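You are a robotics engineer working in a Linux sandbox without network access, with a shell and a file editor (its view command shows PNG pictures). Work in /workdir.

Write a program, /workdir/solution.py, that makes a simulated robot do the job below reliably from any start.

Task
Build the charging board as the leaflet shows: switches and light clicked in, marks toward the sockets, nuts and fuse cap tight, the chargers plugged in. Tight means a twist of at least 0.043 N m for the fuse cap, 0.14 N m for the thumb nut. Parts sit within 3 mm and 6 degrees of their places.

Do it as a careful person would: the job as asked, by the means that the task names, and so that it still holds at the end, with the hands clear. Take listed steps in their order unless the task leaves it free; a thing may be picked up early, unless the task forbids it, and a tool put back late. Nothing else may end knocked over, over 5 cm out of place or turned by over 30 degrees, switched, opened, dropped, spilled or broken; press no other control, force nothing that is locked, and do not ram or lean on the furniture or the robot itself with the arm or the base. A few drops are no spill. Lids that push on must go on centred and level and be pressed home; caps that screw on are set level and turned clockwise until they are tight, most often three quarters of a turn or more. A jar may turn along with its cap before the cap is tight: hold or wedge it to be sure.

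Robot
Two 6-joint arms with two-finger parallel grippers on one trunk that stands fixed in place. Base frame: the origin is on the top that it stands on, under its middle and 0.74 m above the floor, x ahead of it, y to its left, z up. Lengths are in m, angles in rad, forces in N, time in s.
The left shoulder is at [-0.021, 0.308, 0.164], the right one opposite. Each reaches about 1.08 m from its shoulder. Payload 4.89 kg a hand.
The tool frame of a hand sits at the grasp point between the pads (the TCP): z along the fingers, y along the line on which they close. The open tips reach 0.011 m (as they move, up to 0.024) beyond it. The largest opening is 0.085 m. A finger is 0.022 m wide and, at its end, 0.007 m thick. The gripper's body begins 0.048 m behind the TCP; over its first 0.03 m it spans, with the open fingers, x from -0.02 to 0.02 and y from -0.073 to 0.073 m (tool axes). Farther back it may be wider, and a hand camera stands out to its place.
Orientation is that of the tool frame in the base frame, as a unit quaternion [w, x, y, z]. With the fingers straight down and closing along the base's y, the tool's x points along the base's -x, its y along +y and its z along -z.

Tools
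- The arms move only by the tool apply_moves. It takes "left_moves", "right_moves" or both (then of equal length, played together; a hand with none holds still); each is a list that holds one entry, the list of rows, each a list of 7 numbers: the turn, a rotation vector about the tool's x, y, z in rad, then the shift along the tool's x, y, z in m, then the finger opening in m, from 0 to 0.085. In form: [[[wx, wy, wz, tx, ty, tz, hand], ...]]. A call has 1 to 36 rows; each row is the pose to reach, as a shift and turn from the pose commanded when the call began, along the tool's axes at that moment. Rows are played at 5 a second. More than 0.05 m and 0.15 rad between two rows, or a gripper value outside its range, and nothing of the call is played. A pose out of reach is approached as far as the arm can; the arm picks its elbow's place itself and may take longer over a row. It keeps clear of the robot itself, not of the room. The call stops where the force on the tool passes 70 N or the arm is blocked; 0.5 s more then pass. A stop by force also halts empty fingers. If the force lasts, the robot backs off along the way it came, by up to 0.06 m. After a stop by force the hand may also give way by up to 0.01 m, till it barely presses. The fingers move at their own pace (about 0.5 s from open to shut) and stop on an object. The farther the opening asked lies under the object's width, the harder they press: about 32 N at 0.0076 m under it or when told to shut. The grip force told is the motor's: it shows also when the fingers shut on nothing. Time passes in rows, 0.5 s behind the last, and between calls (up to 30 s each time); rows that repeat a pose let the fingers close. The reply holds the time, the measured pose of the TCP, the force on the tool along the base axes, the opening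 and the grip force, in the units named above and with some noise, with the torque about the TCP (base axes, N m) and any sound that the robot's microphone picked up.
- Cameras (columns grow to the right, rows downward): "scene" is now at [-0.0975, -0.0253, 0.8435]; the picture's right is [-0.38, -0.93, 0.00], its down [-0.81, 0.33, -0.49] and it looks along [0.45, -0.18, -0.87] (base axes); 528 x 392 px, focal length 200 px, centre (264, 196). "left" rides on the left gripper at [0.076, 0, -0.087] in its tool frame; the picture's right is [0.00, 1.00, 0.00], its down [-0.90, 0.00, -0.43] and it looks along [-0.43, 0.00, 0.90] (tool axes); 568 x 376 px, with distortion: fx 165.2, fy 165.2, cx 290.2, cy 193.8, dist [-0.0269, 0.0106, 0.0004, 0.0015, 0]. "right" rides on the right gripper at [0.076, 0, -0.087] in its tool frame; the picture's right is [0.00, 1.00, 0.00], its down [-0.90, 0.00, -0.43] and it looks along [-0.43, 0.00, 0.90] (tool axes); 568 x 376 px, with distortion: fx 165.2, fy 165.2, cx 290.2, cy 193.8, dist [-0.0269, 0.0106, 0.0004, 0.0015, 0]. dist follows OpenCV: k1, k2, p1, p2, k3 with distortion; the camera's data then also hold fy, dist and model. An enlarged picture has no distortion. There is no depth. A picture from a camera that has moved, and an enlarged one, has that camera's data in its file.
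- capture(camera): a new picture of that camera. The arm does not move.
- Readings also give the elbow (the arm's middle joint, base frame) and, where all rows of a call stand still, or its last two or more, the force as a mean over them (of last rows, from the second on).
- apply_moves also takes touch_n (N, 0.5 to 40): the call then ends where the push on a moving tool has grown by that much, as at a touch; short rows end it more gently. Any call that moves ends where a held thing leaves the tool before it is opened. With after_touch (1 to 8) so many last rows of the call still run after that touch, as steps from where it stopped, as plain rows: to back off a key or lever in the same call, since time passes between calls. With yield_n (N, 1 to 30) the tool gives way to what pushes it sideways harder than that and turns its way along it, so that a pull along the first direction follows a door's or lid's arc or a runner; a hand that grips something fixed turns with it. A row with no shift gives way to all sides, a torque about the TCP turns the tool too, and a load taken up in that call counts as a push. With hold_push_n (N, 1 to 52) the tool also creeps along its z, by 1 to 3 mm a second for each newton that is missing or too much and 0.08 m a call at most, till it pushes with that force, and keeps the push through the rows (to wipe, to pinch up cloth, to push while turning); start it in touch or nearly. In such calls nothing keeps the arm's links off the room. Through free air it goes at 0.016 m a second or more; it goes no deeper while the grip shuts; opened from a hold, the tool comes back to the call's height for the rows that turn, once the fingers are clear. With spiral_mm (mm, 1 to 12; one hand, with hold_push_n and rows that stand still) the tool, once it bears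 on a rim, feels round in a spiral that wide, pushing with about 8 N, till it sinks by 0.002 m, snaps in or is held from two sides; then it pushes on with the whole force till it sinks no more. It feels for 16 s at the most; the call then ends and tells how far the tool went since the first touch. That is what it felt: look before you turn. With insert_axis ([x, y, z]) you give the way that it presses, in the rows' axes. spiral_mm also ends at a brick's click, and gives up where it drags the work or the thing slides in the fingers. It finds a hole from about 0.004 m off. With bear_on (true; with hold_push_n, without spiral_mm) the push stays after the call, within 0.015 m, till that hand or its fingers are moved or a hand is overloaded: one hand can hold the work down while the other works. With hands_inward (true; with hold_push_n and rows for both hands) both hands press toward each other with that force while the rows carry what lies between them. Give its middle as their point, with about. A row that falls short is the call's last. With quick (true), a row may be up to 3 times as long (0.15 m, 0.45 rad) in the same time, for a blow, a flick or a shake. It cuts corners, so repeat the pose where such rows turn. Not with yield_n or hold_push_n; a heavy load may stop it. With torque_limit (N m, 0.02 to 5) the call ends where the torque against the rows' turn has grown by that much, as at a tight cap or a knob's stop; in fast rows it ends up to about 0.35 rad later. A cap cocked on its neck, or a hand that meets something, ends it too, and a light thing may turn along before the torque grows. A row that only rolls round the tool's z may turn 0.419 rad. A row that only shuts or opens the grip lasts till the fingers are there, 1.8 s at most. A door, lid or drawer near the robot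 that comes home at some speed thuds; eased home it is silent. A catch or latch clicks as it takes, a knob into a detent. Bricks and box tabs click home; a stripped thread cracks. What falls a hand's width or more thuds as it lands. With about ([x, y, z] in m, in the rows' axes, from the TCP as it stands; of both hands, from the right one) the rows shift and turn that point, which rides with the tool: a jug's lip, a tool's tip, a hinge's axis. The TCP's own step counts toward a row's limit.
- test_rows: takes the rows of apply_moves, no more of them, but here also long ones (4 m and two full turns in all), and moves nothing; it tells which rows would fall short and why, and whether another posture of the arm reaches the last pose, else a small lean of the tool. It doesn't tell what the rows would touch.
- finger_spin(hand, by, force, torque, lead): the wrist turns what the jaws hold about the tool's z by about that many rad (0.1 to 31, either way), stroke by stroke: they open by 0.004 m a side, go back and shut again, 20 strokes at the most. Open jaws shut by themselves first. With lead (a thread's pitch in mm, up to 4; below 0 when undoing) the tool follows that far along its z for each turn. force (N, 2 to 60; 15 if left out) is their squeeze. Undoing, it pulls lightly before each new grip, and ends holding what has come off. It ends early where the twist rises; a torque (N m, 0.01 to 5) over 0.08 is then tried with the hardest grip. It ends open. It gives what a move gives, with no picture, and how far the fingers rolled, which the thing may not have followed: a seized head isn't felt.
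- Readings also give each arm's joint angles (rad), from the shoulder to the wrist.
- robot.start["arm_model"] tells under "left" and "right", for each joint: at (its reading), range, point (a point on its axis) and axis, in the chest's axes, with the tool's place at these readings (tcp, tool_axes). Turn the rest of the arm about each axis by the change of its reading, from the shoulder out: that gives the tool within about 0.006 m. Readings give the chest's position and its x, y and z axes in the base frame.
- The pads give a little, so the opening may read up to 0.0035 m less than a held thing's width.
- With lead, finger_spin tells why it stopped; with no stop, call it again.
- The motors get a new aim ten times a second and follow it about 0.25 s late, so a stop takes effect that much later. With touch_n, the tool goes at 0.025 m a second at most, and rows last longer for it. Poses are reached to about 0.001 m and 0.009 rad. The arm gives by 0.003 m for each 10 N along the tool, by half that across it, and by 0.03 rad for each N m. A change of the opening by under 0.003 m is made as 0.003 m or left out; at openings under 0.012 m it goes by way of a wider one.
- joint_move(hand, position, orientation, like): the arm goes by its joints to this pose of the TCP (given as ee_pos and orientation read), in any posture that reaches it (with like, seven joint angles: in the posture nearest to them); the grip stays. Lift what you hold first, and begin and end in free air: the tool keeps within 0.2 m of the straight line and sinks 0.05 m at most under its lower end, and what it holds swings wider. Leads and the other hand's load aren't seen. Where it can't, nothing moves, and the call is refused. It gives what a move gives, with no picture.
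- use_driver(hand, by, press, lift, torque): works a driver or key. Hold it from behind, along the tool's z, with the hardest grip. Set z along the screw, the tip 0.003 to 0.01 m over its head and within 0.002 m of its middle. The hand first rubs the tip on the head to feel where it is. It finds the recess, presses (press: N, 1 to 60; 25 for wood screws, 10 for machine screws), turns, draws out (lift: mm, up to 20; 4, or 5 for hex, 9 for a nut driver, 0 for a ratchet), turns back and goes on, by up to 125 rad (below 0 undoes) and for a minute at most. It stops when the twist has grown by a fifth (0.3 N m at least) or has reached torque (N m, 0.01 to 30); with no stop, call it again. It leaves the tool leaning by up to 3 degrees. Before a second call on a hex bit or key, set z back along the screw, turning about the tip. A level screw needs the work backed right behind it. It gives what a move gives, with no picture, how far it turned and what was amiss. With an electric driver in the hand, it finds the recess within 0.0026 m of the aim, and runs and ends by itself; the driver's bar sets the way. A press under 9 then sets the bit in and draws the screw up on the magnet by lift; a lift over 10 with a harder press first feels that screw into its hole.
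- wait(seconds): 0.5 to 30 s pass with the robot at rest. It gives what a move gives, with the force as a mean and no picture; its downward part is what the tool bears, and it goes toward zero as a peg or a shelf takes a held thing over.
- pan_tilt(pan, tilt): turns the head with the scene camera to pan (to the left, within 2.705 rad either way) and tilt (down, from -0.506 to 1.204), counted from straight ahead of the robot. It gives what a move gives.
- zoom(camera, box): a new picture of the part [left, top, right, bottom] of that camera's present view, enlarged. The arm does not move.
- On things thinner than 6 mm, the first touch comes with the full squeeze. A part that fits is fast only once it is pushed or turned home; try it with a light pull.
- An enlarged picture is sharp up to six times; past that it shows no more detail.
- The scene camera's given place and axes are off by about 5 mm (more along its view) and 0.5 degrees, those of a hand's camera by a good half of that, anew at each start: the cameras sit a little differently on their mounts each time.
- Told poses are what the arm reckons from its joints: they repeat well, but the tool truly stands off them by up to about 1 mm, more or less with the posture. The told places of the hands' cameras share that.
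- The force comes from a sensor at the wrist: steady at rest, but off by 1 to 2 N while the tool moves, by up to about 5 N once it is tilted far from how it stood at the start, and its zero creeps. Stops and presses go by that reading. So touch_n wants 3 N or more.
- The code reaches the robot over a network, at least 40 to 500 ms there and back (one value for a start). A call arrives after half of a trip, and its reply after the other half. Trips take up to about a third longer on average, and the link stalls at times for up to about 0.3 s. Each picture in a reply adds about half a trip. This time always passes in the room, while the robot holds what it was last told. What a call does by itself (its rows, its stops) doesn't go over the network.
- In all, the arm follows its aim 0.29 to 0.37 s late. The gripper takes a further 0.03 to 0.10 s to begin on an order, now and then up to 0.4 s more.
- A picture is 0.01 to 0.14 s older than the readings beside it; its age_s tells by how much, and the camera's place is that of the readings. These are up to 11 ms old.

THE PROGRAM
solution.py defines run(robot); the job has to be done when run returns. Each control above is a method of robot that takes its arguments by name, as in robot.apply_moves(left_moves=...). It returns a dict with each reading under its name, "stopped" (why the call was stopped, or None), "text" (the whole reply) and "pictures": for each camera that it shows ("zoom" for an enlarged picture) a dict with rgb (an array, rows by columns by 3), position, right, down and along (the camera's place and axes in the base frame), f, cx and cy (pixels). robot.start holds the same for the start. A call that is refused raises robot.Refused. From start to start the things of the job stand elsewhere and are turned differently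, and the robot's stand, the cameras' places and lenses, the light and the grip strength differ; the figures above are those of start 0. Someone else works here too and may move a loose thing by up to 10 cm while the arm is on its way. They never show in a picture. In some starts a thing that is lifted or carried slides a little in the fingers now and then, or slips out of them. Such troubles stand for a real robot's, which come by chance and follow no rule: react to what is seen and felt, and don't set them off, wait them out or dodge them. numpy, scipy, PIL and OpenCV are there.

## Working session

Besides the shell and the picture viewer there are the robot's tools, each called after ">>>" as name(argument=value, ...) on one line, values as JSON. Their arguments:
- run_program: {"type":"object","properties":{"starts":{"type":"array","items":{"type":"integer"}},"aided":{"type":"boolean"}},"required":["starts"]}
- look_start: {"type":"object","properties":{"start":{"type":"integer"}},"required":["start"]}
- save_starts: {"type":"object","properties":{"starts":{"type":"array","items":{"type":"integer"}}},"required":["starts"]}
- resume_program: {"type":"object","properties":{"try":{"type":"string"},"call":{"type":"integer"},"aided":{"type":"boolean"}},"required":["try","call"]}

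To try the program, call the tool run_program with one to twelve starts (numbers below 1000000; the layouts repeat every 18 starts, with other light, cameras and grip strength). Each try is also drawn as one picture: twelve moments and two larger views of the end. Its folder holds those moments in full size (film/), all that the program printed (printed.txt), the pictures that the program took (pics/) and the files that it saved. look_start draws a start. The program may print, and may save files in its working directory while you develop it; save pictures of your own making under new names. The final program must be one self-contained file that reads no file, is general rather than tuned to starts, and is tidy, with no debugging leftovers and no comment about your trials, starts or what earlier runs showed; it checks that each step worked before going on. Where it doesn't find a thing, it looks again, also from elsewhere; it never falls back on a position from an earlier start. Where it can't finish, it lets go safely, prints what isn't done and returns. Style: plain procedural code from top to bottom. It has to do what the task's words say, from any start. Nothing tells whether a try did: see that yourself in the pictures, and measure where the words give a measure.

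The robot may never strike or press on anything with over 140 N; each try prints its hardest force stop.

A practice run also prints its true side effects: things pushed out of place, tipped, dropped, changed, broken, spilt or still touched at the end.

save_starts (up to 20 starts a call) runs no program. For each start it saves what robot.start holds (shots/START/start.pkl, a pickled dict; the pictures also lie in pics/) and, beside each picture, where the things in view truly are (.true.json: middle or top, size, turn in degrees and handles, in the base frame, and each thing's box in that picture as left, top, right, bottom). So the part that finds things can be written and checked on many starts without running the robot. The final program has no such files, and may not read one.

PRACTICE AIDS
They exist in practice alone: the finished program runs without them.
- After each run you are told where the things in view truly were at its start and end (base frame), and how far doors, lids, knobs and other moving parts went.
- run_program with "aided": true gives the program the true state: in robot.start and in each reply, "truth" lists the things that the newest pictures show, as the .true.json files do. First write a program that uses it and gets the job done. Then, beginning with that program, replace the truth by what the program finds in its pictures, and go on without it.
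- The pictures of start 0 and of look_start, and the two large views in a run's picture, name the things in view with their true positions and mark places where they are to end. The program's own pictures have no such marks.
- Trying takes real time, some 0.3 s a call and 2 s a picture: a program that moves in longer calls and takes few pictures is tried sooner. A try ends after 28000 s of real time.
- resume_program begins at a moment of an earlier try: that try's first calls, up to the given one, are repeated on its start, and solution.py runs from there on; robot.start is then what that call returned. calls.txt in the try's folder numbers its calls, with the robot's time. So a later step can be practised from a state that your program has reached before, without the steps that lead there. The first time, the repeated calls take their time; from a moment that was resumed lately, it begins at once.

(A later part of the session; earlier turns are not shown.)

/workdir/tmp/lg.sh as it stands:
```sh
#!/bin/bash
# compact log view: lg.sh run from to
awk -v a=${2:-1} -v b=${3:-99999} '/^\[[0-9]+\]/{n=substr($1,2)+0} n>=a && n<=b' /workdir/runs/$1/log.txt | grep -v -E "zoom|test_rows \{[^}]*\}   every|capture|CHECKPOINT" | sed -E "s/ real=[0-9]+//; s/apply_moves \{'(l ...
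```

```bash
cd /workdir; cat tmp/o60.txt | cut -c1-220 | head -120
```

```text
023_start47/0172 22s missing [] OLD [('socket', [0.385, -0.177, 0.033])]
     NEW socket [ 0.385 -0.177  0.033] [-0.87  0.37 -0.32] 0.9 0.67 True err 1
023_start47/0237 26s missing [] OLD [('socket', [0.381, -0.264, 0.026])]
     NEW socket [ 0.383 -0.172  0.034] [-0.37  0.9  -0.22] 0.87 0.53 True err 2
023_start47/0241 22s missing [] OLD [('socket', [0.384, -0.172, 0.034])]
     NEW socket [ 0.384 -0.172  0.034] [ 0.38 -0.9  -0.21] 0.9 0.63 True err 2
023_start47/0301 2s missing [] OLD [('main switch', [0.208, -0.183, 0.053])]
     NEW main switch [ 0.208 -0.183  0.053] [0. 0. 1.] 0.93 0.75 None err 1
023_start47/0479 17s missing ['small switch'] OLD []
023_start47/0506 16s missing ['small switch'] OLD []
023_start47/0509 29s missing ['small switch'] OLD []
023_start47/0512 20s missing ['small switch'] OLD [('small switch', [0.813, -0.753, 0.044])]
023_start47/0516 15s missing ['small switch'] OLD []
023_start47/0533 19s missing ['small switch'] OLD []
023_start47/0561 28s missing ['small switch'] OLD []
023_start47/0564 72s missing ['small switch'] OLD []
023_start47/0567 20s missing ['small switch'] OLD [('small switch', [0.696, -0.67, 0.096])]
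023_start47/0571 14s missing ['small switch'] OLD [('small switch', [0.871, -0.775, 0.039])]
023_start47/0578 14s missing ['small switch'] OLD [('small switch', [0.791, -0.236, 0.025])]
023_start47/0582 38s missing ['small switch'] OLD []
023_start48/0044 10s missing [] OLD []
     NEW socket [ 0.183 -0.13   0.051] [0. 0. 1.] 0.91 0.21 None err 1
023_start48/0226 28s missing ['socket'] OLD [('socket', [0.086, 0.001, 0.025]), ('socket', [0.315, -0.173, 0.029])]
     NEW socket [0.086 0.001 0.025] [-0.  1.  0.] 0.94 1.28 None err 1
023_start48/0299 20s missing [] OLD [('socket', [0.183, -0.132, 0.051])]
     NEW socket [ 0.183 -0.132  0.051] [0. 0. 1.] 0.88 0.43 None err 1
023_start48/0382 14s missing [] OLD [('small switch', [0.151, -0.172, 0.048])]
     NEW small switch [ 0.149 -0.171  0.053] [0. 0. 1.] 0.99 0.23 None err 5
023_start48/0528 4s missing ['small switch'] OLD [('small switch', [0.594, -0.928, 0.026])]
023_start48/0532 15s missing ['small switch'] OLD []
023_start48/0551 18s missing ['small switch'] OLD []
023_start48/0586 16s missing [] OLD [('small switch', [0.359, -0.215, 0.058])]
     NEW small switch [ 0.359 -0.215  0.059] [0.71 0.68 0.17] 0.87 0.78 True err 107
023_start48/0596 23s missing ['small switch'] OLD []
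023_start48/0599 17s missing [] OLD [('small switch', [0.367, -0.199, 0.087])]
     NEW small switch [ 0.362 -0.209  0.054] [ 0.99 -0.04  0.11] 0.79 0.87 True err 112
023_start48/0603 31s missing ['small switch'] OLD [('small switch', [0.553, -0.11, 0.074])]
023_start48/0650 11s missing [] OLD [('cover', [0.304, -0.111, 0.036])]
     NEW cover [ 0.304 -0.111  0.035] [-0.   -0.38  0.92] 0.97 2.96 True err 1
023_start49/0087 1s missing [] OLD [('socket', [0.348, -0.252, 0.063])]
     NEW socket [ 0.349 -0.252  0.063] [0. 0. 1.] 0.96 1.12 None err 1
023_start49/0146 11s missing [] OLD [('socket', [0.47, -0.318, 0.013])]
     NEW socket [ 0.47  -0.318  0.012] [-0.19  0.11  0.98] 0.78 2.65 True err 12
023_start49/0176 10s missing [] OLD [('socket', [0.475, -0.325, 0.015])]
     NEW socket [ 0.48  -0.326  0.014] [0.19 0.23 0.95] 0.84 2.55 True err 10
023_start49/0274 0s missing [] OLD [('small switch', [0.294, -0.099, 0.017])]
     NEW small switch [ 0.294 -0.099  0.017] [ 0.  0. -1.] 0.91 1.47 None err 1
023_start49/0351 17s missing ['small switch'] OLD []
023_start49/0565 3s missing [] OLD [('pilot light', [0.336, -0.399, 0.053]), ('small switch', [0.707, -0.659, 0.023])]
     NEW pilot light [ 0.336 -0.399  0.053] [0. 0. 1.] 0.92 1.34 None err 1
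     NEW small switch [ 0.442 -0.467  0.067] [0. 1. 0.] 0.94 0.58 None err 40
023_start49/0600 16s missing [] OLD [('cover', [0.454, -0.267, 0.035])]
     NEW cover [ 0.454 -0.267  0.035] [ 0.   -0.37  0.93] 0.97 2.92 True err 1
023_start49/0719 10s missing ['small switch'] OLD [('fuse cap', [0.189, -0.585, 0.009]), ('small switch', [0.843, -0.804, 0.055])]
     NEW fuse cap [ 0.189 -0.585  0.009] [0. 0. 1.] 0.96 2.27 None err 1
023_start49/0798 14s missing [] OLD []
     NEW white charger [ 0.57  -0.237  0.028] [-0.  0. -1.] 0.66 2.97 None err 9000
023_start53/0174 9s missing [] OLD [('small switch', [0.443, 0.395, 0.047])]
     NEW small switch [0.443 0.395 0.047] [0.92 0.38 0.05] 0.98 0.88 True err 8
023_start53/0265 9s missing [] OLD [('small switch', [0.405, 0.606, 0.011])]
     NEW small switch [0.405 0.606 0.011] [1. 0. 0.] 0.84 0.76 None err 2
023_start53/0355 6s missing ['pilot light'] OLD []
023_start53/0382 15s missing [] OLD [('pilot light', [0.394, 0.253, 0.043])]
     NEW pilot light [0.393 0.252 0.043] [1. 0. 0.] 0.67 0.93 None err 116
023_start53/0388 19s missing ['pilot light'] OLD [('pilot light', [0.476, -0.009, 0.069])]
023_start53/0403 12s missing [] OLD [('pilot light', [0.116, 0.258, 0.007])]
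     NEW pilot light [0.486 0.355 0.007] [1. 0. 0.] 0.88 1.49 None err 84
023_start53/0407 6s missing [] OLD [('pilot light', [-0.094, 0.352, 0.016])]
     NEW pilot light [-0.091  0.35   0.017] [-0.  0. -1.] 0.93 1.91 None err 9000
023_start53/0414 11s missing ['pilot light'] OLD []
023_start53/0417 4s missing ['pilot light'] OLD []
023_start53/0445 15s missing [] OLD [('pilot light', [0.793, 0.839, 0.007])]
     NEW pilot light [0.381 0.239 0.05 ] [ 0.97 -0.22  0.13] 0.75 0.71 True err 132
023_start53/0449 1s missing ['pilot light'] OLD [('pilot light', [0.698, 1.066, 0.057])]
023_start53/0467 17s missing [] OLD [('cover', [0.452, 0.263, 0.035])]
     NEW cover [0.452 0.263 0.035] [ 0.   -0.38  0.92] 0.94 2.79 True err 1
023_start53/0550 42s missing ['small switch', 'pilot light'] OLD [('cover', [0.446, 0.265, 0.036]), ('small switch', [0.374, 0.257, 0.021]), ('pilot light', [0.333, 0.19, 0.012])]
     NEW cover [0.446 0.265 0.036] [ 0.   -0.39  0.92] 0.88 2.57 True err 1
```

View /workdir/runs/024_start54/film.png

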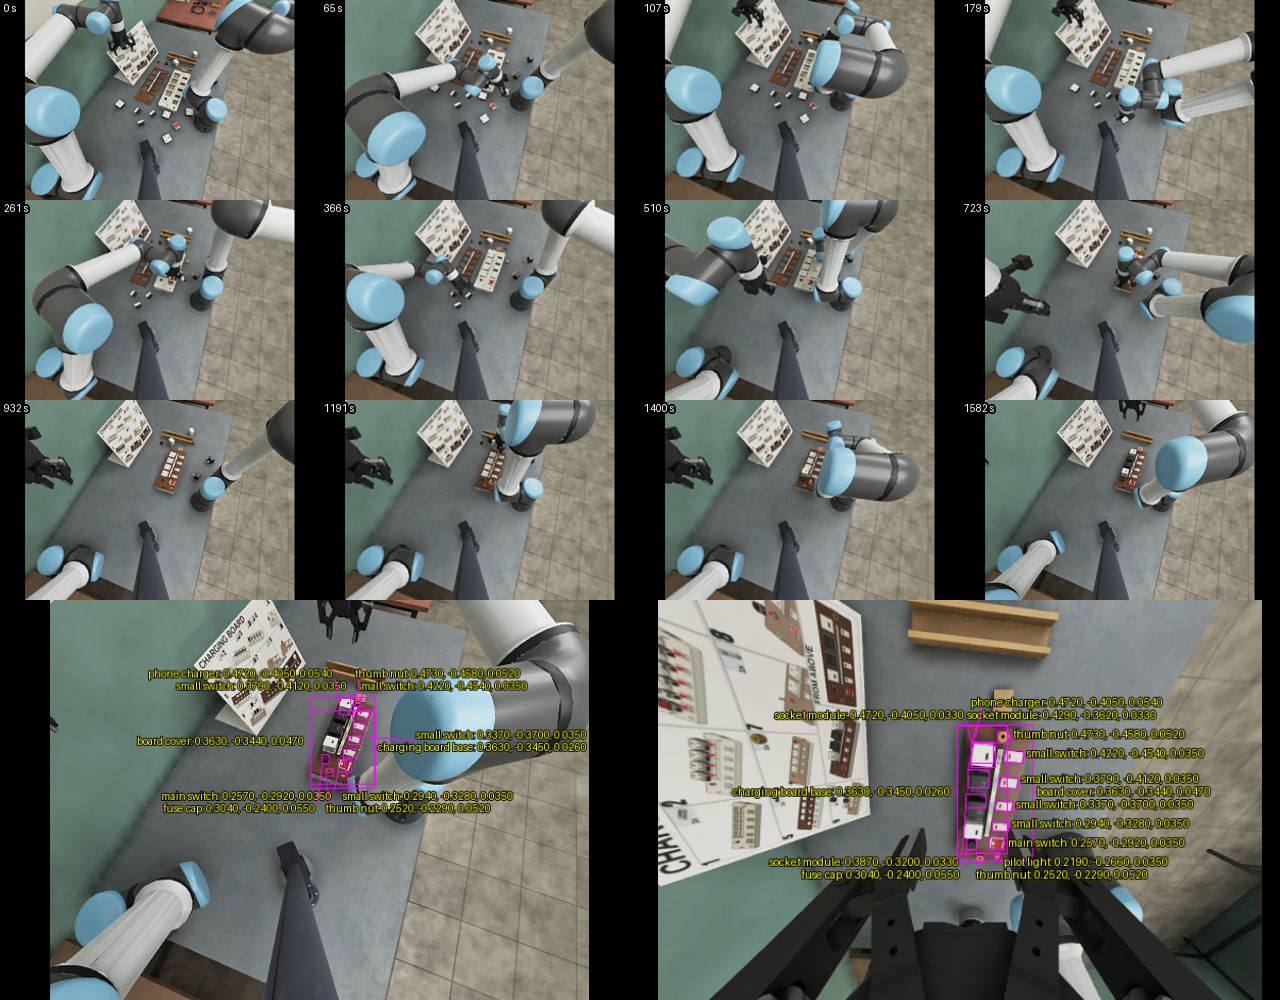

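```bash
cd /workdir; grep -n "STEP\|trouble" runs/024_start54/log.txt | sed -n '1,3p;13,20p' | cut -c1-150; n=$(grep -B2 "STEP 12" runs/024_start54/log.txt | grep -o '^\[[0-9]*' | tail -1 | tr -d '['); W=200 N=75 tmp/lg.sh 024_start54 $n
```

```text
14:    STEP 0 ('socket', (-60, 33, 18))
74:    PRINT   trouble: the socket is not where it was seen
102:    STEP 1 ('socket', (0, 33, 18))
550:    STEP 11 ('thumb nut', (-159, 4, 44))
597:    STEP 12 ('thumb nut', (159, -4, 44))
613:    PRINT   trouble: the right arm did not arrive: stopped in row 6 (right hand): the held thing left the tool; the commanded pose is now the meas
633:    PRINT   trouble: the right arm did not arrive: stopped in row 5 (right hand): the held thing left the tool; the commanded pose is now the meas
694:    PRINT   trouble: the right arm did not arrive: stopped in row 7 (right hand): the held thing left the tool; the commanded pose is now the meas
762:    STEP 13 ('fuse', (-115, 33, 40))
790:    STEP 14 ('fuse cap', (-115, 33, 45))
824:    STEP 15 ('white charger', (-60, 33, 48))
 proud thumb nut -5.7 sup 0.27 
 STEP 12 (thumb nut, (159, -4, 44))
 PRINT thumb nut at (159, -4) mm
 plan thumb nut [ 0.5024 -0.5577 0.0085] 0.0s (right, FINAL, tilt 0, up then 1, w 22 o 38 cost 5.5)
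[396] t=890.9 r12} p=[ 0.5022 -0.5577 0.0948] F=[-0.6, 0.8, -0.6] o=0.0448 g=0.0 
 inspect thumb nut True at [ 0.5026 -0.558 0.0085] up [0. 0. 1.] moved [ 0.23 -0.24 -0. ] rot [0. 0. 5.13] sup 0.96
 plan thumb nut [ 0.5026 -0.558 0.0085] 0.0s (right, FINAL, tilt 0, up then 1, w 22 o 38 cost 4.2)
[399] t=895.4 r5, touch_n: 5.0} p=[ 0.5021 -0.5586 0.0347] F=[-0.9, 0.8, 0.3] o=0.0376 g=0.1 
[400] t=896.6 r1} p=[ 0.5021 -0.5586 0.0348] F=[-0.8, 0.8, 0.2] o=0.022 g=23.4 
 took thumb nut in hand [-0.05 0.57 0.05] rot [ 0. -0.04 -0. ] sup 0.97 
[403] t=898.8 r10} p=[ 0.5024 -0.5582 0.1145] F=[-0.8, 0.2, -1.2] o=0.0 g=19.3 STOP stopped in row 6 (right hand): the held thing left the tool;  stopped in row 6 (right hand): the held thing left the
 PRINT trouble: the right arm did not arrive: stopped in row 6 (right hand): the held thing left the tool; 
[404] t=899.9 r1} p=[ 0.5026 -0.5583 0.1145] F=[-0.7, 0.5, -1.0] o=0.034 g=0.0 
[405] t=901.3 r3} p=[ 0.5018 -0.5581 0.1598] F=[-1.0, 0.0, -1.3] o=0.034 g=0.0 
[407] t=902.7 r2} p=[ 0.5033 -0.5574 0.1594] F=[-0.9, 0.4, -0.6] o=0.0848 g=0.1 
 found [(thumb nut, [0.507, -0.655, 0.011])]
 plan thumb nut [ 0.5065 -0.6554 0.011 ] 0.4s (right, [0.46, -0.6, 0.0], tilt 45, up then 1, w 22 o 38 cost 3.8)
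[410] t=906.3 r8} p=[ 0.5238 -0.6627 0.0914] F=[0.0, 1.2, -0.8] o=0.0448 g=0.1 
 inspect thumb nut True at [ 0.5057 -0.6557 0.011 ] up [1. 0. 0.] moved [ 0. 0.4 -0.61] rot [-0.96 -0. -0. ] sup 0.79
 plan thumb nut [ 0.5057 -0.6557 0.011 ] 0.4s (right, [0.46, -0.6, 0.0], tilt 45, up then 1, w 22 o 38 cost 2.7)
[413] t=916.0 r6, touch_n: 5.0} p=[ 0.525 -0.6635 0.0308] F=[0.2, 0.6, -0.4] o=0.038 g=0.0 
[414] t=917.1 r1} p=[ 0.5258 -0.6641 0.0325] F=[2.1, 0.2, 3.6] o=0.0184 g=24.0 
 took thumb nut in hand [0.74 0.01 2.48] rot [ 0. 0.01 -0. ] sup 0.29 
[417] t=919.3 r22} p=[ 0.5246 -0.6631 0.1038] F=[0.4, 0.6, -1.0] o=0.0 g=19.5 STOP stopped in row 5 (right hand): the held thing left the tool;  stopped in row 5 (right hand): the held thing left the 
 PRINT trouble: the right arm did not arrive: stopped in row 5 (right hand): the held thing left the tool; 
[418] t=920.5 r1} p=[ 0.5245 -0.663 0.1037] F=[0.8, 0.4, -1.4] o=0.034 g=0.1 
[419] t=921.8 r3} p=[ 0.5244 -0.663 0.1486] F=[0.1, 0.4, -1.3] o=0.034 g=0.1 
[420] t=923.0 pan_tilt {pan: -0.43815703322220295, tilt: 1.2} 
[422] t=925.0 l5} p=[0.1908 0.1681 0.5 ] F=[-0.7, 1.6, -0.4] o=0.05 g=0.0 
[424] t=931.7 r28} p=[-0.4141 -0.7299 0.3482] F=[-0.5, 0.1, -0.1] o=0.034 g=0.1 
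 survey missing {}
 plan thumb nut [ 0.5293 -0.6297 0.011 ] 0.3s None
[433] t=942.2 r26} p=[ 0.476 -0.66 0.1267] F=[-1.2, -0.3, 0.6] o=0.0851 g=0.0 
 inspect thumb nut True at [ 0.5296 -0.6317 0.011 ] up [1. 0. 0.] moved [0. 1.11 1.61] rot [-0.57 -0. -0. ] sup 0.99
 plan thumb nut [ 0.5296 -0.6317 0.011 ] 0.3s None
[436] t=946.1 r3} p=[ 0.5357 -0.6666 0.1111] F=[-1.0, -0.6, 0.1] o=0.0 g=17.1 
[437] t=950.5 r7, touch_n: 5.0} p=[ 0.5376 -0.6652 0.0307] F=[-0.7, -0.7, 0.3] o=0.0 g=16.8 
[438] t=953.9 r4, touch_n: 8.0} p=[ 0.5031 -0.6077 0.0308] F=[-1.1, -1.2, 0.7] o=0.0 g=17.1 
[439] t=954.8 r1} p=[ 0.5064 -0.6125 0.0308] F=[-1.7, -0.2, -0.1] o=0.0 g=17.2 
[440] t=956.2 r3} p=[ 0.5065 -0.6125 0.0712] F=[-1.6, -0.9, -0.7] o=0.0 g=17.5 
 nudged thumb nut [ 0.5296 -0.6317 0.011 ] [ 0.5021 -0.5841 0.011 ]
 plan thumb nut [ 0.5021 -0.5841 0.011 ] 1.4s (right, [0.5, -0.56, 0.011], tilt 0, up then 0, w 22 o 38 cost -4.7)
[442] t=960.1 r8} p=[ 0.5045 -0.5874 0.1048] F=[-0.4, -0.1, -0.1] o=0.0452 g=0.1 
 inspect thumb nut True at [ 0.5034 -0.5848 0.011 ] up [ 1. -0. 0.] moved [-0. -2.61 1.71] rot [-15.06 0. -0. ] sup 0.98
 plan thumb nut [ 0.5034 -0.5848 0.011 ] 1.3s (right, [0.5, -0.56, 0.011], tilt 0, up then 0, w 22 o 38 cost -4.8)
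[445] t=966.7 r8, touch_n: 5.0} p=[ 0.5045 -0.5879 0.0331] F=[-0.6, 0.2, 0.2] o=0.038 g=0.0 
[446] t=968.7 r1} p=[ 0.5053 -0.5881 0.0337] F=[-2.2, 0.7, 3.2] o=0.0209 g=23.7 
 took thumb nut in hand [-0.31 0.6 -0.44] rot [ 0. 0.05 -0.03] sup 0.93 
[449] t=971.6 r8} p=[ 0.5048 -0.5711 0.1123] F=[-0.4, -0.5, -0.4] o=0.0209 g=23.5 
 sight thumb nut in hand [0.08 0.03 0.01] rot [-0. 0.01 0. ] sup 0.91 
[451] t=976.5 r7, touch_n: 3.0} p=[ 0.5039 -0.5717 0.0339] F=[-0.8, 0.1, 0.3] o=0.0209 g=23.5 TOUCH row 7
 off [0.13 0.33 0.45] rot [-0.04 -0.19 -0.22]
[452] t=977.6 r1} p=[ 0.5039 -0.5717 0.0339] F=[-0.7, 0.3, 0.1] o=0.034 g=0.1 
[453] t=979.0 r3} p=[ 0.5036 -0.5714 0.0788] F=[-0.6, -0.4, -1.1] o=0.034 g=0.1 
 plan thumb nut [ 0.5033 -0.5679 0.011 ] 0.3s (right, [0.42, -0.64, 0.0], tilt 38, up then 1, w 22 o 38 cost 7.1)
[455] t=986.4 r30} p=[ 0.5103 -0.5849 0.1025] F=[0.2, 0.2, -0.7] o=0.0448 g=0.1 
 inspect thumb nut True at [ 0.5027 -0.5686 0.011 ] up [1. 0. 0.] moved [-0. 0.83 0.45] rot [0.22 0. 0. ] sup 0.93
 plan thumb nut [ 0.5027 -0.5686 0.011 ] 0.3s (right, [0.42, -0.64, 0.0], tilt 38, up then 1, w 22 o 38 cost 4.0)
[458] t=991.6 r6, touch_n: 5.0} p=[ 0.5097 -0.5863 0.0321] F=[0.0, -0.1, -1.0] o=0.038 g=0.1 
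[459] t=992.8 r1} p=[ 0.5097 -0.5871 0.0333] F=[0.0, -1.5, 2.3] o=0.0196 g=24.1 
 took thumb nut in hand [-0.45 0.4 1.79] rot [ 0. -0.01 -0. ] sup 0.88 
[462] t=995.5 r22} p=[ 0.5034 -0.5883 0.1128] F=[0.4, 0.0, -1.3] o=0.0 g=19.5 STOP stopped in row 7 (right hand): the held thing left the tool;  stopped in row 7 (right hand): the held thing left the 
 PRINT trouble: the right arm did not arrive: stopped in row 7 (right hand): the held thing left the tool; 
[463] t=996.8 r1} p=[ 0.5034 -0.5882 0.1128] F=[0.4, 0.0, -1.5] o=0.034 g=0.0 
[464] t=998.2 r3} p=[ 0.5032 -0.588 0.1576] F=[-0.1, 0.2, -1.6] o=0.034 g=0.0 
[466] t=1000.4 r6} p=[ 0.4961 -0.572 0.1608] F=[-0.4, -0.5, -0.2] o=0.0851 g=0.0 
 found [(thumb nut, [0.428, -0.566, 0.011])]
 plan thumb nut [ 0.4281 -0.5664 0.011 ] 1.7s (right, [0.5, -0.64, 0.011], tilt 46, up then 0, w 22 o 38 cost 1.5)
[469] t=1008.0 r21} p=[ 0.4328 -0.5685 0.0909] F=[0.4, 0.2, -0.6] o=0.0448 g=0.0 
 inspect thumb nut True at [ 0.4263 -0.5653 0.011 ] up [1. 0. 0.] moved [-0. 8.75 13.11] rot [108.07 0. 0. ] sup 0.94
 plan thumb nut [ 0.4263 -0.5653 0.011 ] 0.8s (right, [0.5, -0.56, 0.0], tilt 60, up then 1, w 22 o 38 cost 2.5)
[472] t=1013.0 r13} p=[ 0.4282 -0.5875 0.0977] F=[-0.2, -0.5, -0.7] o=0.0452 g=0.0 
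 inspect thumb nut True at [ 0.4272 -0.5649 0.011 ] up [1. 0. 0.] moved [ 0. -0.83 -0.33] rot [ 0.11 -0. 0. ] sup 0.88
 plan thumb nut [ 0.4272 -0.5649 0.011 ] 0.8s (right, [0.5, -0.56, 0.0], tilt 60, up then 1, w 22 o 38 cost 1.6)
[475] t=1018.7 r6, touch_n: 5.0} p=[ 0.4283 -0.5876 0.0278] F=[-0.2, -0.8, 0.0] o=0.038 g=0.0 
```

```bash
cd /workdir; n=$(grep -B2 "STEP 15" runs/024_start62/log.txt | grep -o '^\[[0-9]*' | tail -1 | tr -d '['); W=200 N=110 tmp/lg.sh 024_start62 $n
```

```text
 proud fuse cap 0.1 sup 0.99 
 STEP 15 (white charger, (-60, 33, 48))
 PRINT white charger at (-60, 33) mm
 plan white charger [ 0.6794 -0.3093 0.021 ] 0.3s (right, [0.558, -0.478, 0.03], tilt 30, up then 1, w 44 o 60 cost 3.7)
[432] t=1166.0 r12} p=[ 0.6953 -0.3021 0.0997] F=[-1.3, 0.0, -0.5] o=0.0607 g=0.1 
 inspect white charger True at [ 0.676 -0.3106 0.021 ] up [1. 0. 0.] moved [ 0. -0.57 -3.58] rot [0.42 0. 0. ] sup 0.98
 plan white charger [ 0.676 -0.3106 0.021 ] 0.3s (right, [0.558, -0.478, 0.03], tilt 30, up then 1, w 44 o 60 cost 2.5)
[435] t=1171.9 r6, touch_n: 5.0} p=[ 0.6931 -0.3009 0.0306] F=[-1.3, -0.4, -0.2] o=0.0607 g=0.1 
[436] t=1173.9 r1} p=[ 0.6932 -0.3009 0.0309] F=[-1.5, -0.6, -0.5] o=0.0439 g=35.7 
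 took white charger in hand [ 0.3 -0.71 1.44] rot [-0.02 0.01 0.05] sup 0.92 
[439] t=1180.7 r25} p=[ 0.5546 -0.4678 0.1246] F=[-0.1, 1.3, -1.8] o=0.0439 g=36.1 
 sight white charger in hand [ 0.16 -0.1 0.01] rot [-0.01 -0.01 0.01] sup 0.88 carrier moved [-0.93 0.36 0. ] rot [ 0. 0. -0.19] sup 0.90
[441] t=1186.1 r6, touch_n: 3.0} p=[ 0.551 -0.4692 0.0721] F=[-0.3, 0.8, -2.2] o=0.0439 g=35.8 STOP stopped in row 6 (right hand): the arm was blocked (forearm on something outside);  the right forear
 off [ 0.25 2.4 16.95] rot [-0.23 0.29 -0.07]
[442] t=1189.0 r3, touch_n: 3.0} p=[ 0.5522 -0.4704 0.0719] F=[-0.9, 0.6, -2.2] o=0.0439 g=35.7 STOP stopped in row 3 (right hand): the arm was blocked (forearm on something outside);  the right forea
 off [-1.27 1.7 16.74] rot [-0.36 0.2 -0.1 ]
 PRINT trouble: the resting place is taken
[444] t=1195.1 r24} p=[ 0.6915 -0.3006 0.1101] F=[-1.4, 0.0, -0.9] o=0.0439 g=35.4 hardest press of base, trunk or arm so far: 72 N | stops so far: 2
[445] t=1199.7 r7, touch_n: 3.0} p=[ 0.6919 -0.3016 0.031 ] F=[-0.9, 0.1, 0.5] o=0.0439 g=36.1 TOUCH row 7
 off [ 107.21 -167.67 -9.14] rot [ 75.53 -64.96 75.46]
[446] t=1201.1 r1} p=[ 0.6919 -0.3016 0.031 ] F=[-0.6, 0.1, 0.0] o=0.0559 g=0.0 hardest press of base, trunk or arm so far: 72 N | stops so far: 2
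[447] t=1202.7 r3} p=[ 0.6915 -0.3018 0.0754] F=[-1.3, 0.3, -1.3] o=0.0559 g=0.1 hardest press of base, trunk or arm so far: 72 N | stops so far: 2
 plan white charger [ 0.5749 -0.6046 0.021 ] 0.6s (right, [0.503, -0.538, 0.03], tilt 45, up then 1, w 44 o 60 cost 2.6)
[449] t=1207.1 r12} p=[ 0.5953 -0.6049 0.0992] F=[-1.0, 0.7, -1.4] o=0.06 g=0.1 hardest press of base, trunk or arm so far: 72 N | stops so far: 2
 inspect white charger True at [ 0.5713 -0.6041 0.021 ] up [1. 0. 0.] moved [ 0. -0.4 -3.68] rot [0.96 0. 0. ] sup 0.99
 plan white charger [ 0.5713 -0.6041 0.021 ] 0.6s (right, [0.503, -0.538, 0.03], tilt 45, up then 1, w 44 o 60 cost 1.9)
[452] t=1213.2 r6, touch_n: 5.0} p=[ 0.5929 -0.6037 0.0274] F=[-1.7, 0.0, -0.9] o=0.06 g=0.0 hardest press of base, trunk or arm so far: 72 N | stops so far: 2
[453] t=1215.3 r1} p=[ 0.5929 -0.6038 0.0276] F=[-1.6, 0.2, -0.6] o=0.0439 g=35.4 hardest press of base, trunk or arm so far: 72 N | stops so far: 2
 took white charger in hand [ 0.14 -0.66 0.58] rot [ 0.01 -0.13 -0.06] sup 0.97 
[456] t=1221.6 r23} p=[ 0.4988 -0.5321 0.1275] F=[0.6, 0.5, -0.6] o=0.0439 g=36.2 hardest press of base, trunk or arm so far: 72 N | stops so far: 2
 sight white charger in hand [-0.22 -0.08 -0.03] rot [ 0.01 -0.04 -0.02] sup 0.97 carrier moved [-0.45 0.77 0. ] rot [0. 0. 0.06] sup 0.95
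[458] t=1226.4 r6, touch_n: 3.0} p=[ 0.4968 -0.5314 0.0568] F=[0.5, 0.4, 0.9] o=0.0439 g=35.4 TOUCH row 6
 off [ 1.02 0.16 -0.12] rot [ 0.11 0.15 -0.02]
[459] t=1227.8 r1} p=[ 0.4968 -0.5314 0.0567] F=[0.1, 0.6, -0.1] o=0.0559 g=0.1 hardest press of base, trunk or arm so far: 72 N | stops so far: 2
[460] t=1229.3 r3} p=[ 0.4969 -0.5313 0.1012] F=[0.7, 0.5, -0.8] o=0.0559 g=0.0 hardest press of base, trunk or arm so far: 72 N | stops so far: 2
 plan white charger [ 0.5021 -0.5376 0.0359] 0.1s (right, FINAL, tilt 0, up then 1, w 42 o 58 cost 8.0)
[462] t=1234.0 r16} p=[ 0.5025 -0.5375 0.0947] F=[-0.3, -0.4, 0.2] o=0.0589 g=0.1 hardest press of base, trunk or arm so far: 72 N | stops so far: 2
 inspect white charger True at [ 0.5019 -0.5365 0.0359] up [0. 0. 1.] moved [ 0.99 -0.63 -0. ] rot [ 0. 0. -0.12] sup 0.93
 plan white charger [ 0.5019 -0.5365 0.0359] 0.1s (right, FINAL, tilt 0, up then 1, w 42 o 58 cost 6.4)
[465] t=1238.2 r4, touch_n: 5.0} p=[ 0.5011 -0.5353 0.0645] F=[0.2, 0.1, 0.6] o=0.0589 g=0.1 hardest press of base, trunk or arm so far: 72 N | stops so far: 2
[466] t=1240.7 r1} p=[ 0.501 -0.5352 0.0649] F=[0.4, 0.1, 0.8] o=0.0421 g=35.6 hardest press of base, trunk or arm so far: 72 N | stops so far: 2
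 took white charger in hand [ 0.28 -0.8 0.55] rot [ 0.03 -0.15 -0.13] sup 0.88 
[469] t=1248.3 r30} p=[ 0.2905 -0.2103 0.1347] F=[0.8, -0.4, -0.1] o=0.0421 g=35.3 hardest press of base, trunk or arm so far: 72 N | stops so far: 2
 sight white charger in hand [-0.07 -0.01 0.01] rot [ 0.03 -0.04 -0.08] sup 0.86 carrier moved [0.08 0.14 0. ] rot [0. 0. 0.14] sup 0.75
[471] t=1251.5 r4, touch_n: 5.0} p=[ 0.2911 -0.2122 0.1084] F=[0.4, -0.6, 0.1] o=0.0421 g=35.4 hardest press of base, trunk or arm so far: 72 N | stops so far: 2
 sight white charger in hand [0.02 0.03 0.01] rot [ 0.03 -0.04 -0.06] sup 0.93 carrier moved [ 0.02 -0.35 0. ] rot [ 0. 0. -0.1] sup 0.76
[473] t=1254.2 r4, touch_n: 4.0} p=[ 0.2911 -0.212 0.0936] F=[0.2, 0.0, -4.5] o=0.0421 g=35.3 TOUCH row 3
 off [ 0.37 0.63 10.67] rot [ 0.08 -0.15 -0.19]
[474] t=1257.1 r10, hold_push_n: np.float64(30.0), insert_axis: [-0.0025920311043732525, 0.00113201358416301, 0.9999959999519995]} p=[ 0.2921 -0.2119 0.0827] F=[-5.8, -5.4, 28.4] o=0.0421 g=35.8 heard
 off [ 0.92 1.45 -0.23] rot [ 0.12 -0.05 -0.19]
[475] t=1259.3 r1} p=[ 0.2921 -0.2119 0.0829] F=[0.5, 0.1, 0.6] o=0.0467 g=0.2 hardest press of base, trunk or arm so far: 72 N | stops so far: 2
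[476] t=1260.8 r3} p=[ 0.2914 -0.2121 0.1167] F=[0.3, -0.3, -0.4] o=0.0467 g=0.1 hardest press of base, trunk or arm so far: 72 N | stops so far: 2
[477] t=1262.4 r3} p=[ 0.2913 -0.2119 0.1272] F=[0.1, -0.4, -0.6] o=0.06 g=0.1 hardest press of base, trunk or arm so far: 72 N | stops so far: 2
 proud white charger 0.2 sup 0.96 
 STEP 16 (black charger, (0, 33, 48))
 PRINT black charger at (0, 33) mm
 plan black charger [ 0.1607 -0.3196 0.0206] 2.1s (left, [0.38, -0.12, 0.021], tilt 46, up then 0, w 44 o 53 cost 12.7)
[480] t=1271.8 r25} p=[-0.1299 -0.6297 0.3505] F=[0.2, -1.2, 0.4] o=0.06 g=0.0 hardest press of base, trunk or arm so far: 72 N | stops so far: 2
[481] t=1271.8 test_rows {left_moves: 21} left hand would fall short: row 18, 19, 20, 21 (row 18: the arm would meet the robots body; short by 0.013 m and 0.0 rad; another posture of the arm reaches t
 plan black charger [ 0.1607 -0.3196 0.0206] 0.5s None
[483] t=1276.5 l13} p=[ 0.1923 -0.2656 0.1347] F=[-0.1, 0.6, -0.9] o=0.0851 g=0.1 hardest press of base, trunk or arm so far: 72 N | stops so far: 2
 inspect black charger True at [ 0.1614 -0.3183 0.0206] up [1. 0. 0.] moved [-0. 1.21 -0.34] rot [-2.58 0. -0. ] sup 0.78
 plan black charger [ 0.1614 -0.3183 0.0206] 0.6s None
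[486] t=1282.0 l7} p=[ 0.2126 -0.3431 0.0912] F=[1.2, 0.0, 0.8] o=0.0 g=28.7 hardest press of base, trunk or arm so far: 72 N | stops so far: 2
[487] t=1285.8 l6, touch_n: 5.0} p=[ 0.2133 -0.3418 0.0306] F=[1.2, -0.1, 0.6] o=0.0 g=28.9 hardest press of base, trunk or arm so far: 72 N | stops so far: 2
[488] t=1289.4 l4, touch_n: 8.0} p=[ 0.1562 -0.309 0.0312] F=[1.6, -0.3, 0.9] o=0.0 g=29.2 hardest press of base, trunk or arm so far: 72 N | stops so far: 2
[489] t=1290.6 l1} p=[ 0.1613 -0.312 0.0311] F=[1.0, -0.1, 0.5] o=0.0 g=28.7 hardest press of base, trunk or arm so far: 72 N | stops so far: 2
[490] t=1291.9 l2} p=[ 0.1613 -0.3118 0.0707] F=[0.9, -0.3, 0.1] o=0.0 g=28.9 hardest press of base, trunk or arm so far: 72 N | stops so far: 2
 nudged black charger [ 0.1614 -0.3183 0.0206] [ 0.1145 -0.2912 0.0206]
 plan black charger [ 0.1145 -0.2912 0.0206] 0.5s None
[492] t=1295.0 l6} p=[ 0.1766 -0.2915 0.135 ] F=[1.3, -0.2, 0.3] o=0.0851 g=0.0 hardest press of base, trunk or arm so far: 72 N | stops so far: 2
 inspect black charger True at [ 0.1211 -0.295 0.0206] up [1. 0. 0.] moved [ 0. -1.88 -7.31] rot [-0.02 0. -0. ] sup 0.67
 plan black charger [ 0.1211 -0.295 0.0206] 0.5s None
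[495] t=1300.5 l7} p=[ 0.1622 -0.3092 0.111 ] F=[-0.7, 0.9, -0.9] o=0.0 g=27.5 hardest press of base, trunk or arm so far: 72 N | stops so far: 2
[496] t=1305.0 l7, touch_n: 5.0} p=[ 0.1628 -0.3082 0.0305] F=[-0.6, 0.4, -1.0] o=0.0 g=26.7 hardest press of base, trunk or arm so far: 72 N | stops so far: 2
[497] t=1308.6 l4, touch_n: 8.0} p=[ 0.1041 -0.275 0.0309] F=[-0.3, 0.3, -0.7] o=0.0 g=27.6 hardest press of base, trunk or arm so far: 72 N | stops so far: 2
[498] t=1309.8 l1} p=[ 0.1096 -0.2783 0.0308] F=[-0.7, 0.5, -0.8] o=0.0 g=26.7 hardest press of base, trunk or arm so far: 72 N | stops so far: 2
[499] t=1311.3 l3} p=[ 0.1094 -0.2781 0.0703] F=[-0.6, 0.7, -1.8] o=0.0 g=27.3 hardest press of base, trunk or arm so far: 72 N | stops so far: 2
 nudged black charger [ 0.1211 -0.295 0.0206] [ 0.0732 -0.2673 0.0206]
 plan black charger [ 0.0732 -0.2673 0.0206] 0.5s (left, [0.499, -0.535, 0.03], tilt 45, up then 1, w 44 o 60 cost 5.1)
[501] t=1315.5 l12} p=[ 0.0532 -0.2614 0.0976] F=[-2.4, 1.6, -2.2] o=0.0605 g=0.0 hardest press of base, trunk or arm so far: 72 N | stops so far: 2
 inspect black charger True at [ 0.0715 -0.2665 0.0206] up [ 1. -0. 0.] moved [0. 0.81 1.93] rot [ 4.83 -0. 0. ] sup 0.99
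 plan black charger [ 0.0715 -0.2665 0.0206] 0.4s (left, [0.499, -0.535, 0.03], tilt 45, up then 1, w 44 o 60 cost 5.1)
[503] t=1315.5 test_rows {left_moves: 6} left hand would fall short: row 4, 5, 6 (row 4: the arm would meet the robots body; short by 0.004 m and 0.0 rad; no clear posture reaches the last pose from h
 plan black charger [ 0.0715 -0.2665 0.0206] 0.4s (left, [0.602, -0.439, 0.03], tilt 38, up then 1, w 44 o 60 cost 6.0)
[504] t=1315.5 test_rows {left_moves: 8} left hand would fall short: row 7, 8 (row 7: the arm would meet the robots body; short by 0.011 m and 0.0 rad; no clear posture reaches the last pose from here
 plan black charger [ 0.0715 -0.2665 0.0206] 0.4s (left, [0.499, -0.535, 0.03], tilt 45, up then 1, w 44 o 60 cost 8.0)
[505] t=1315.5 test_rows {left_moves: 19} left hand would fall short: row 18, 19 (row 18: the arm would meet the robots body; short by 0.008 m and 0.0 rad; no clear posture reaches the last pose from 
 plan black charger [ 0.0715 -0.2665 0.0206] 0.4s (left, [0.514, -0.521, 0.03], tilt 30, up then 1, w 44 o 53 cost 8.3)
[506] t=1315.5 test_rows {left_moves: 9} left hand would fall short: row 8, 9 (row 8: the arm would meet the robots body; short by 0.009 m and 0.0 rad; no clear posture reaches the last pose from here
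 plan black charger [ 0.0715 -0.2665 0.0206] 0.3s (left, [0.514, -0.52, 0.03], tilt 38, up then 1, w 44 o 60 cost 8.7)
[507] t=1315.5 test_rows {left_moves: 19} left hand would fall short: row 18, 19 (row 18: the arm would meet the robots body; short by 0.01 m and 0.0 rad; no clear posture reaches the last pose from h
 plan black charger [ 0.0715 -0.2665 0.0206] 0.3s (left, [0.514, -0.521, 0.03], tilt 30, up then 1, w 44 o 53 cost 11.1)
 PRINT trouble: no hand gets at the black charger
 plan black charger [ 0.5659 -0.3476 0.0206] 0.5s (right, [0.514, -0.52, 0.03], tilt 38, up then 1, w 44 o 60 cost 9.0)
[509] t=1325.4 l12} p=[ 0.0805 -0.0045 0.3517] F=[-0.4, 0.0, -0.4] o=0.0605 g=0.1 hardest press of base, trunk or arm so far: 72 N | stops so far: 2
[511] t=1332.0 r27} p=[ 0.554 -0.3639 0.0974] F=[2.1, -1.1, 0.0] o=0.06 g=0.0 hardest press of base, trunk or arm so far: 72 N | stops so far: 2
 inspect black charger True at [ 0.5642 -0.3486 0.0206] up [1. 0. 0.] moved [-0. 0.69 1.88] rot [ 0.83 -0. 0. ] sup 0.83
 plan black charger [ 0.5642 -0.3486 0.0206] 0.5s (right, [0.514, -0.52, 0.03], tilt 38, up then 1, w 44 o 60 cost 2.1)
[514] t=1338.3 r6, touch_n: 5.0} p=[ 0.5527 -0.3644 0.0275] F=[1.7, 0.2, 0.5] o=0.06 g=0.1 hardest press of base, trunk or arm so far: 72 N | stops so far: 2
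[515] t=1340.4 r1} p=[ 0.5525 -0.3644 0.0277] F=[1.6, -0.2, 0.7] o=0.0439 g=35.7 hardest press of base, trunk or arm so far: 72 N | stops so far: 2
 took black charger in hand [ 0.13 -0.72 0.46] rot [ 0.01 0.01 -0.1 ] sup 0.88 
[518] t=1346.8 r23} p=[ 0.5097 -0.5145 0.1246] F=[-0.6, 1.2, -1.0] o=0.0439 g=35.4 hardest press of base, trunk or arm so far: 72 N | stops so far: 2
 sight black charger in hand [ 0.26 0.06 -0.03] rot [ 0.02 0.04 -0.1 ] sup 0.83 carrier moved [ 0. -0.33 0. ] rot [0. 0. 0.38] sup 0.96
[520] t=1351.4 r6, touch_n: 3.0} p=[ 0.5118 -0.5136 0.0564] F=[-0.6, 0.7, -0.1] o=0.0439 g=35.9 TOUCH row 6
 off [ 0.66 -1.22 0.99] rot [ 0.31 0.11 -0.15]
[521] t=1352.7 r1} p=[ 0.5118 -0.5136 0.0564] F=[-0.4, 0.7, -0.7] o=0.0559 g=0.0 hardest press of base, trunk or arm so far: 72 N | stops so far: 2
[522] t=1354.3 r3} p=[ 0.512 -0.5138 0.1013] F=[-0.3, 1.1, -1.6] o=0.0559 g=0.2 hardest press of base, trunk or arm so far: 72 N | stops so far: 2
 plan black charger [ 0.5142 -0.5211 0.0359] 0.1s (right, FINAL, tilt 0, up then 1, w 44 o 60 cost 10.1)
[524] t=1357.6 r10} p=[ 0.5138 -0.5211 0.0946] F=[0.0, 0.3, 0.6] o=0.06 g=0.0 hardest press of base, trunk or arm so far: 72 N | stops so far: 2
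```

```bash
cd /workdir; grep "^\[441\]" runs/024_start62/log.txt; grep -l "hardest press" runs/*/log.txt; grep -h "was blocked" runs/*/log.txt | cut -c1-260 | head; ls runs/024_start62/ | grep -E "^04[34]"; ls runs/024_start62/film
```

```text
[441] t=1186.1 real=2482 apply_moves {'right_moves': 6, 'touch_n': 3.0} p=[ 0.551  -0.4692  0.0721] F=[-0.3, 0.8, -2.2] M=[-0.18, -0.09, 0.01] o=0.0439 g=35.8 STOP stopped in row 6 (right hand): the arm was blocked (forearm on something outside); the commanded pose is now the measured one the right forearm leant on something, up to 68 N | hardest press of base, trunk or arm so far: 67 N | stops so far: 1 | stopped in row 6 (right hand): the arm was blocked (forearm on something outside); the commanded pose is now the measured one
runs/019_start36/log.txt
runs/024_start54/log.txt
runs/024_start58/log.txt
runs/024_start62/log.txt
[363] t=637.1 real=1412 apply_moves {'left_moves': 7, 'touch_n': 3.0} p=[0.2843 0.0055 0.0272] F=[-0.6, -1.3, 1.0] M=[0.16, 0.0, 0.17] o=0.038 g=25.9 STOP stopped in row 7 (left hand): the arm was blocked (forearm on something outside); the commanded pose is n
[561] t=1355.6 real=2944 apply_moves {'right_moves': 7, 'touch_n': 3.0} p=[ 0.662  -0.4903  0.0946] F=[-1.6, -1.5, 1.7] M=[0.31, -0.01, 0.22] o=0.0439 g=23.5 STOP stopped in row 6 (right hand): the arm was blocked (forearm on something outside); the commanded 
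[562] t=1358.3 real=2950 apply_moves {'right_moves': 5, 'touch_n': 3.0} p=[ 0.6616 -0.4898  0.0939] F=[-1.5, -1.6, 1.8] M=[0.34, -0.01, 0.23] o=0.0439 g=23.5 STOP stopped in row 4 (right hand): the arm was blocked (forearm on something outside); the commanded 
[172] t=311.3 real=658 apply_moves {'left_moves': 7, 'touch_n': 3.0} p=[ 0.2192 -0.1422  0.026 ] F=[-3.3, 0.2, -1.6] M=[-0.12, -0.17, 0.45] o=0.0379 g=29.7 STOP stopped in row 7 (left hand): the arm was blocked (forearm on something outside); the commanded pos
[441] t=1186.1 real=2482 apply_moves {'right_moves': 6, 'touch_n': 3.0} p=[ 0.551  -0.4692  0.0721] F=[-0.3, 0.8, -2.2] M=[-0.18, -0.09, 0.01] o=0.0439 g=35.8 STOP stopped in row 6 (right hand): the arm was blocked (forearm on something outside); the commanded
[442] t=1189.0 real=2490 apply_moves {'right_moves': 3, 'touch_n': 3.0} p=[ 0.5522 -0.4704  0.0719] F=[-0.9, 0.6, -2.2] M=[-0.19, -0.14, 0.09] o=0.0439 g=35.7 STOP stopped in row 3 (right hand): the arm was blocked (forearm on something outside); the commanded
0430_done.jpg
0430_done.pkl
0433_inspect.jpg
0433_inspect.pkl
0437_took.jpg
0437_took.pkl
0440_sight.jpg
0440_sight.pkl
00_0s.png
01_65s.png
02_102s.png
03_148s.png
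04_225s.png
05_317s.png
06_501s.png
07_714s.png
08_963s.png
09_1136s.png
10_1334s.png
11_1549s.png
```

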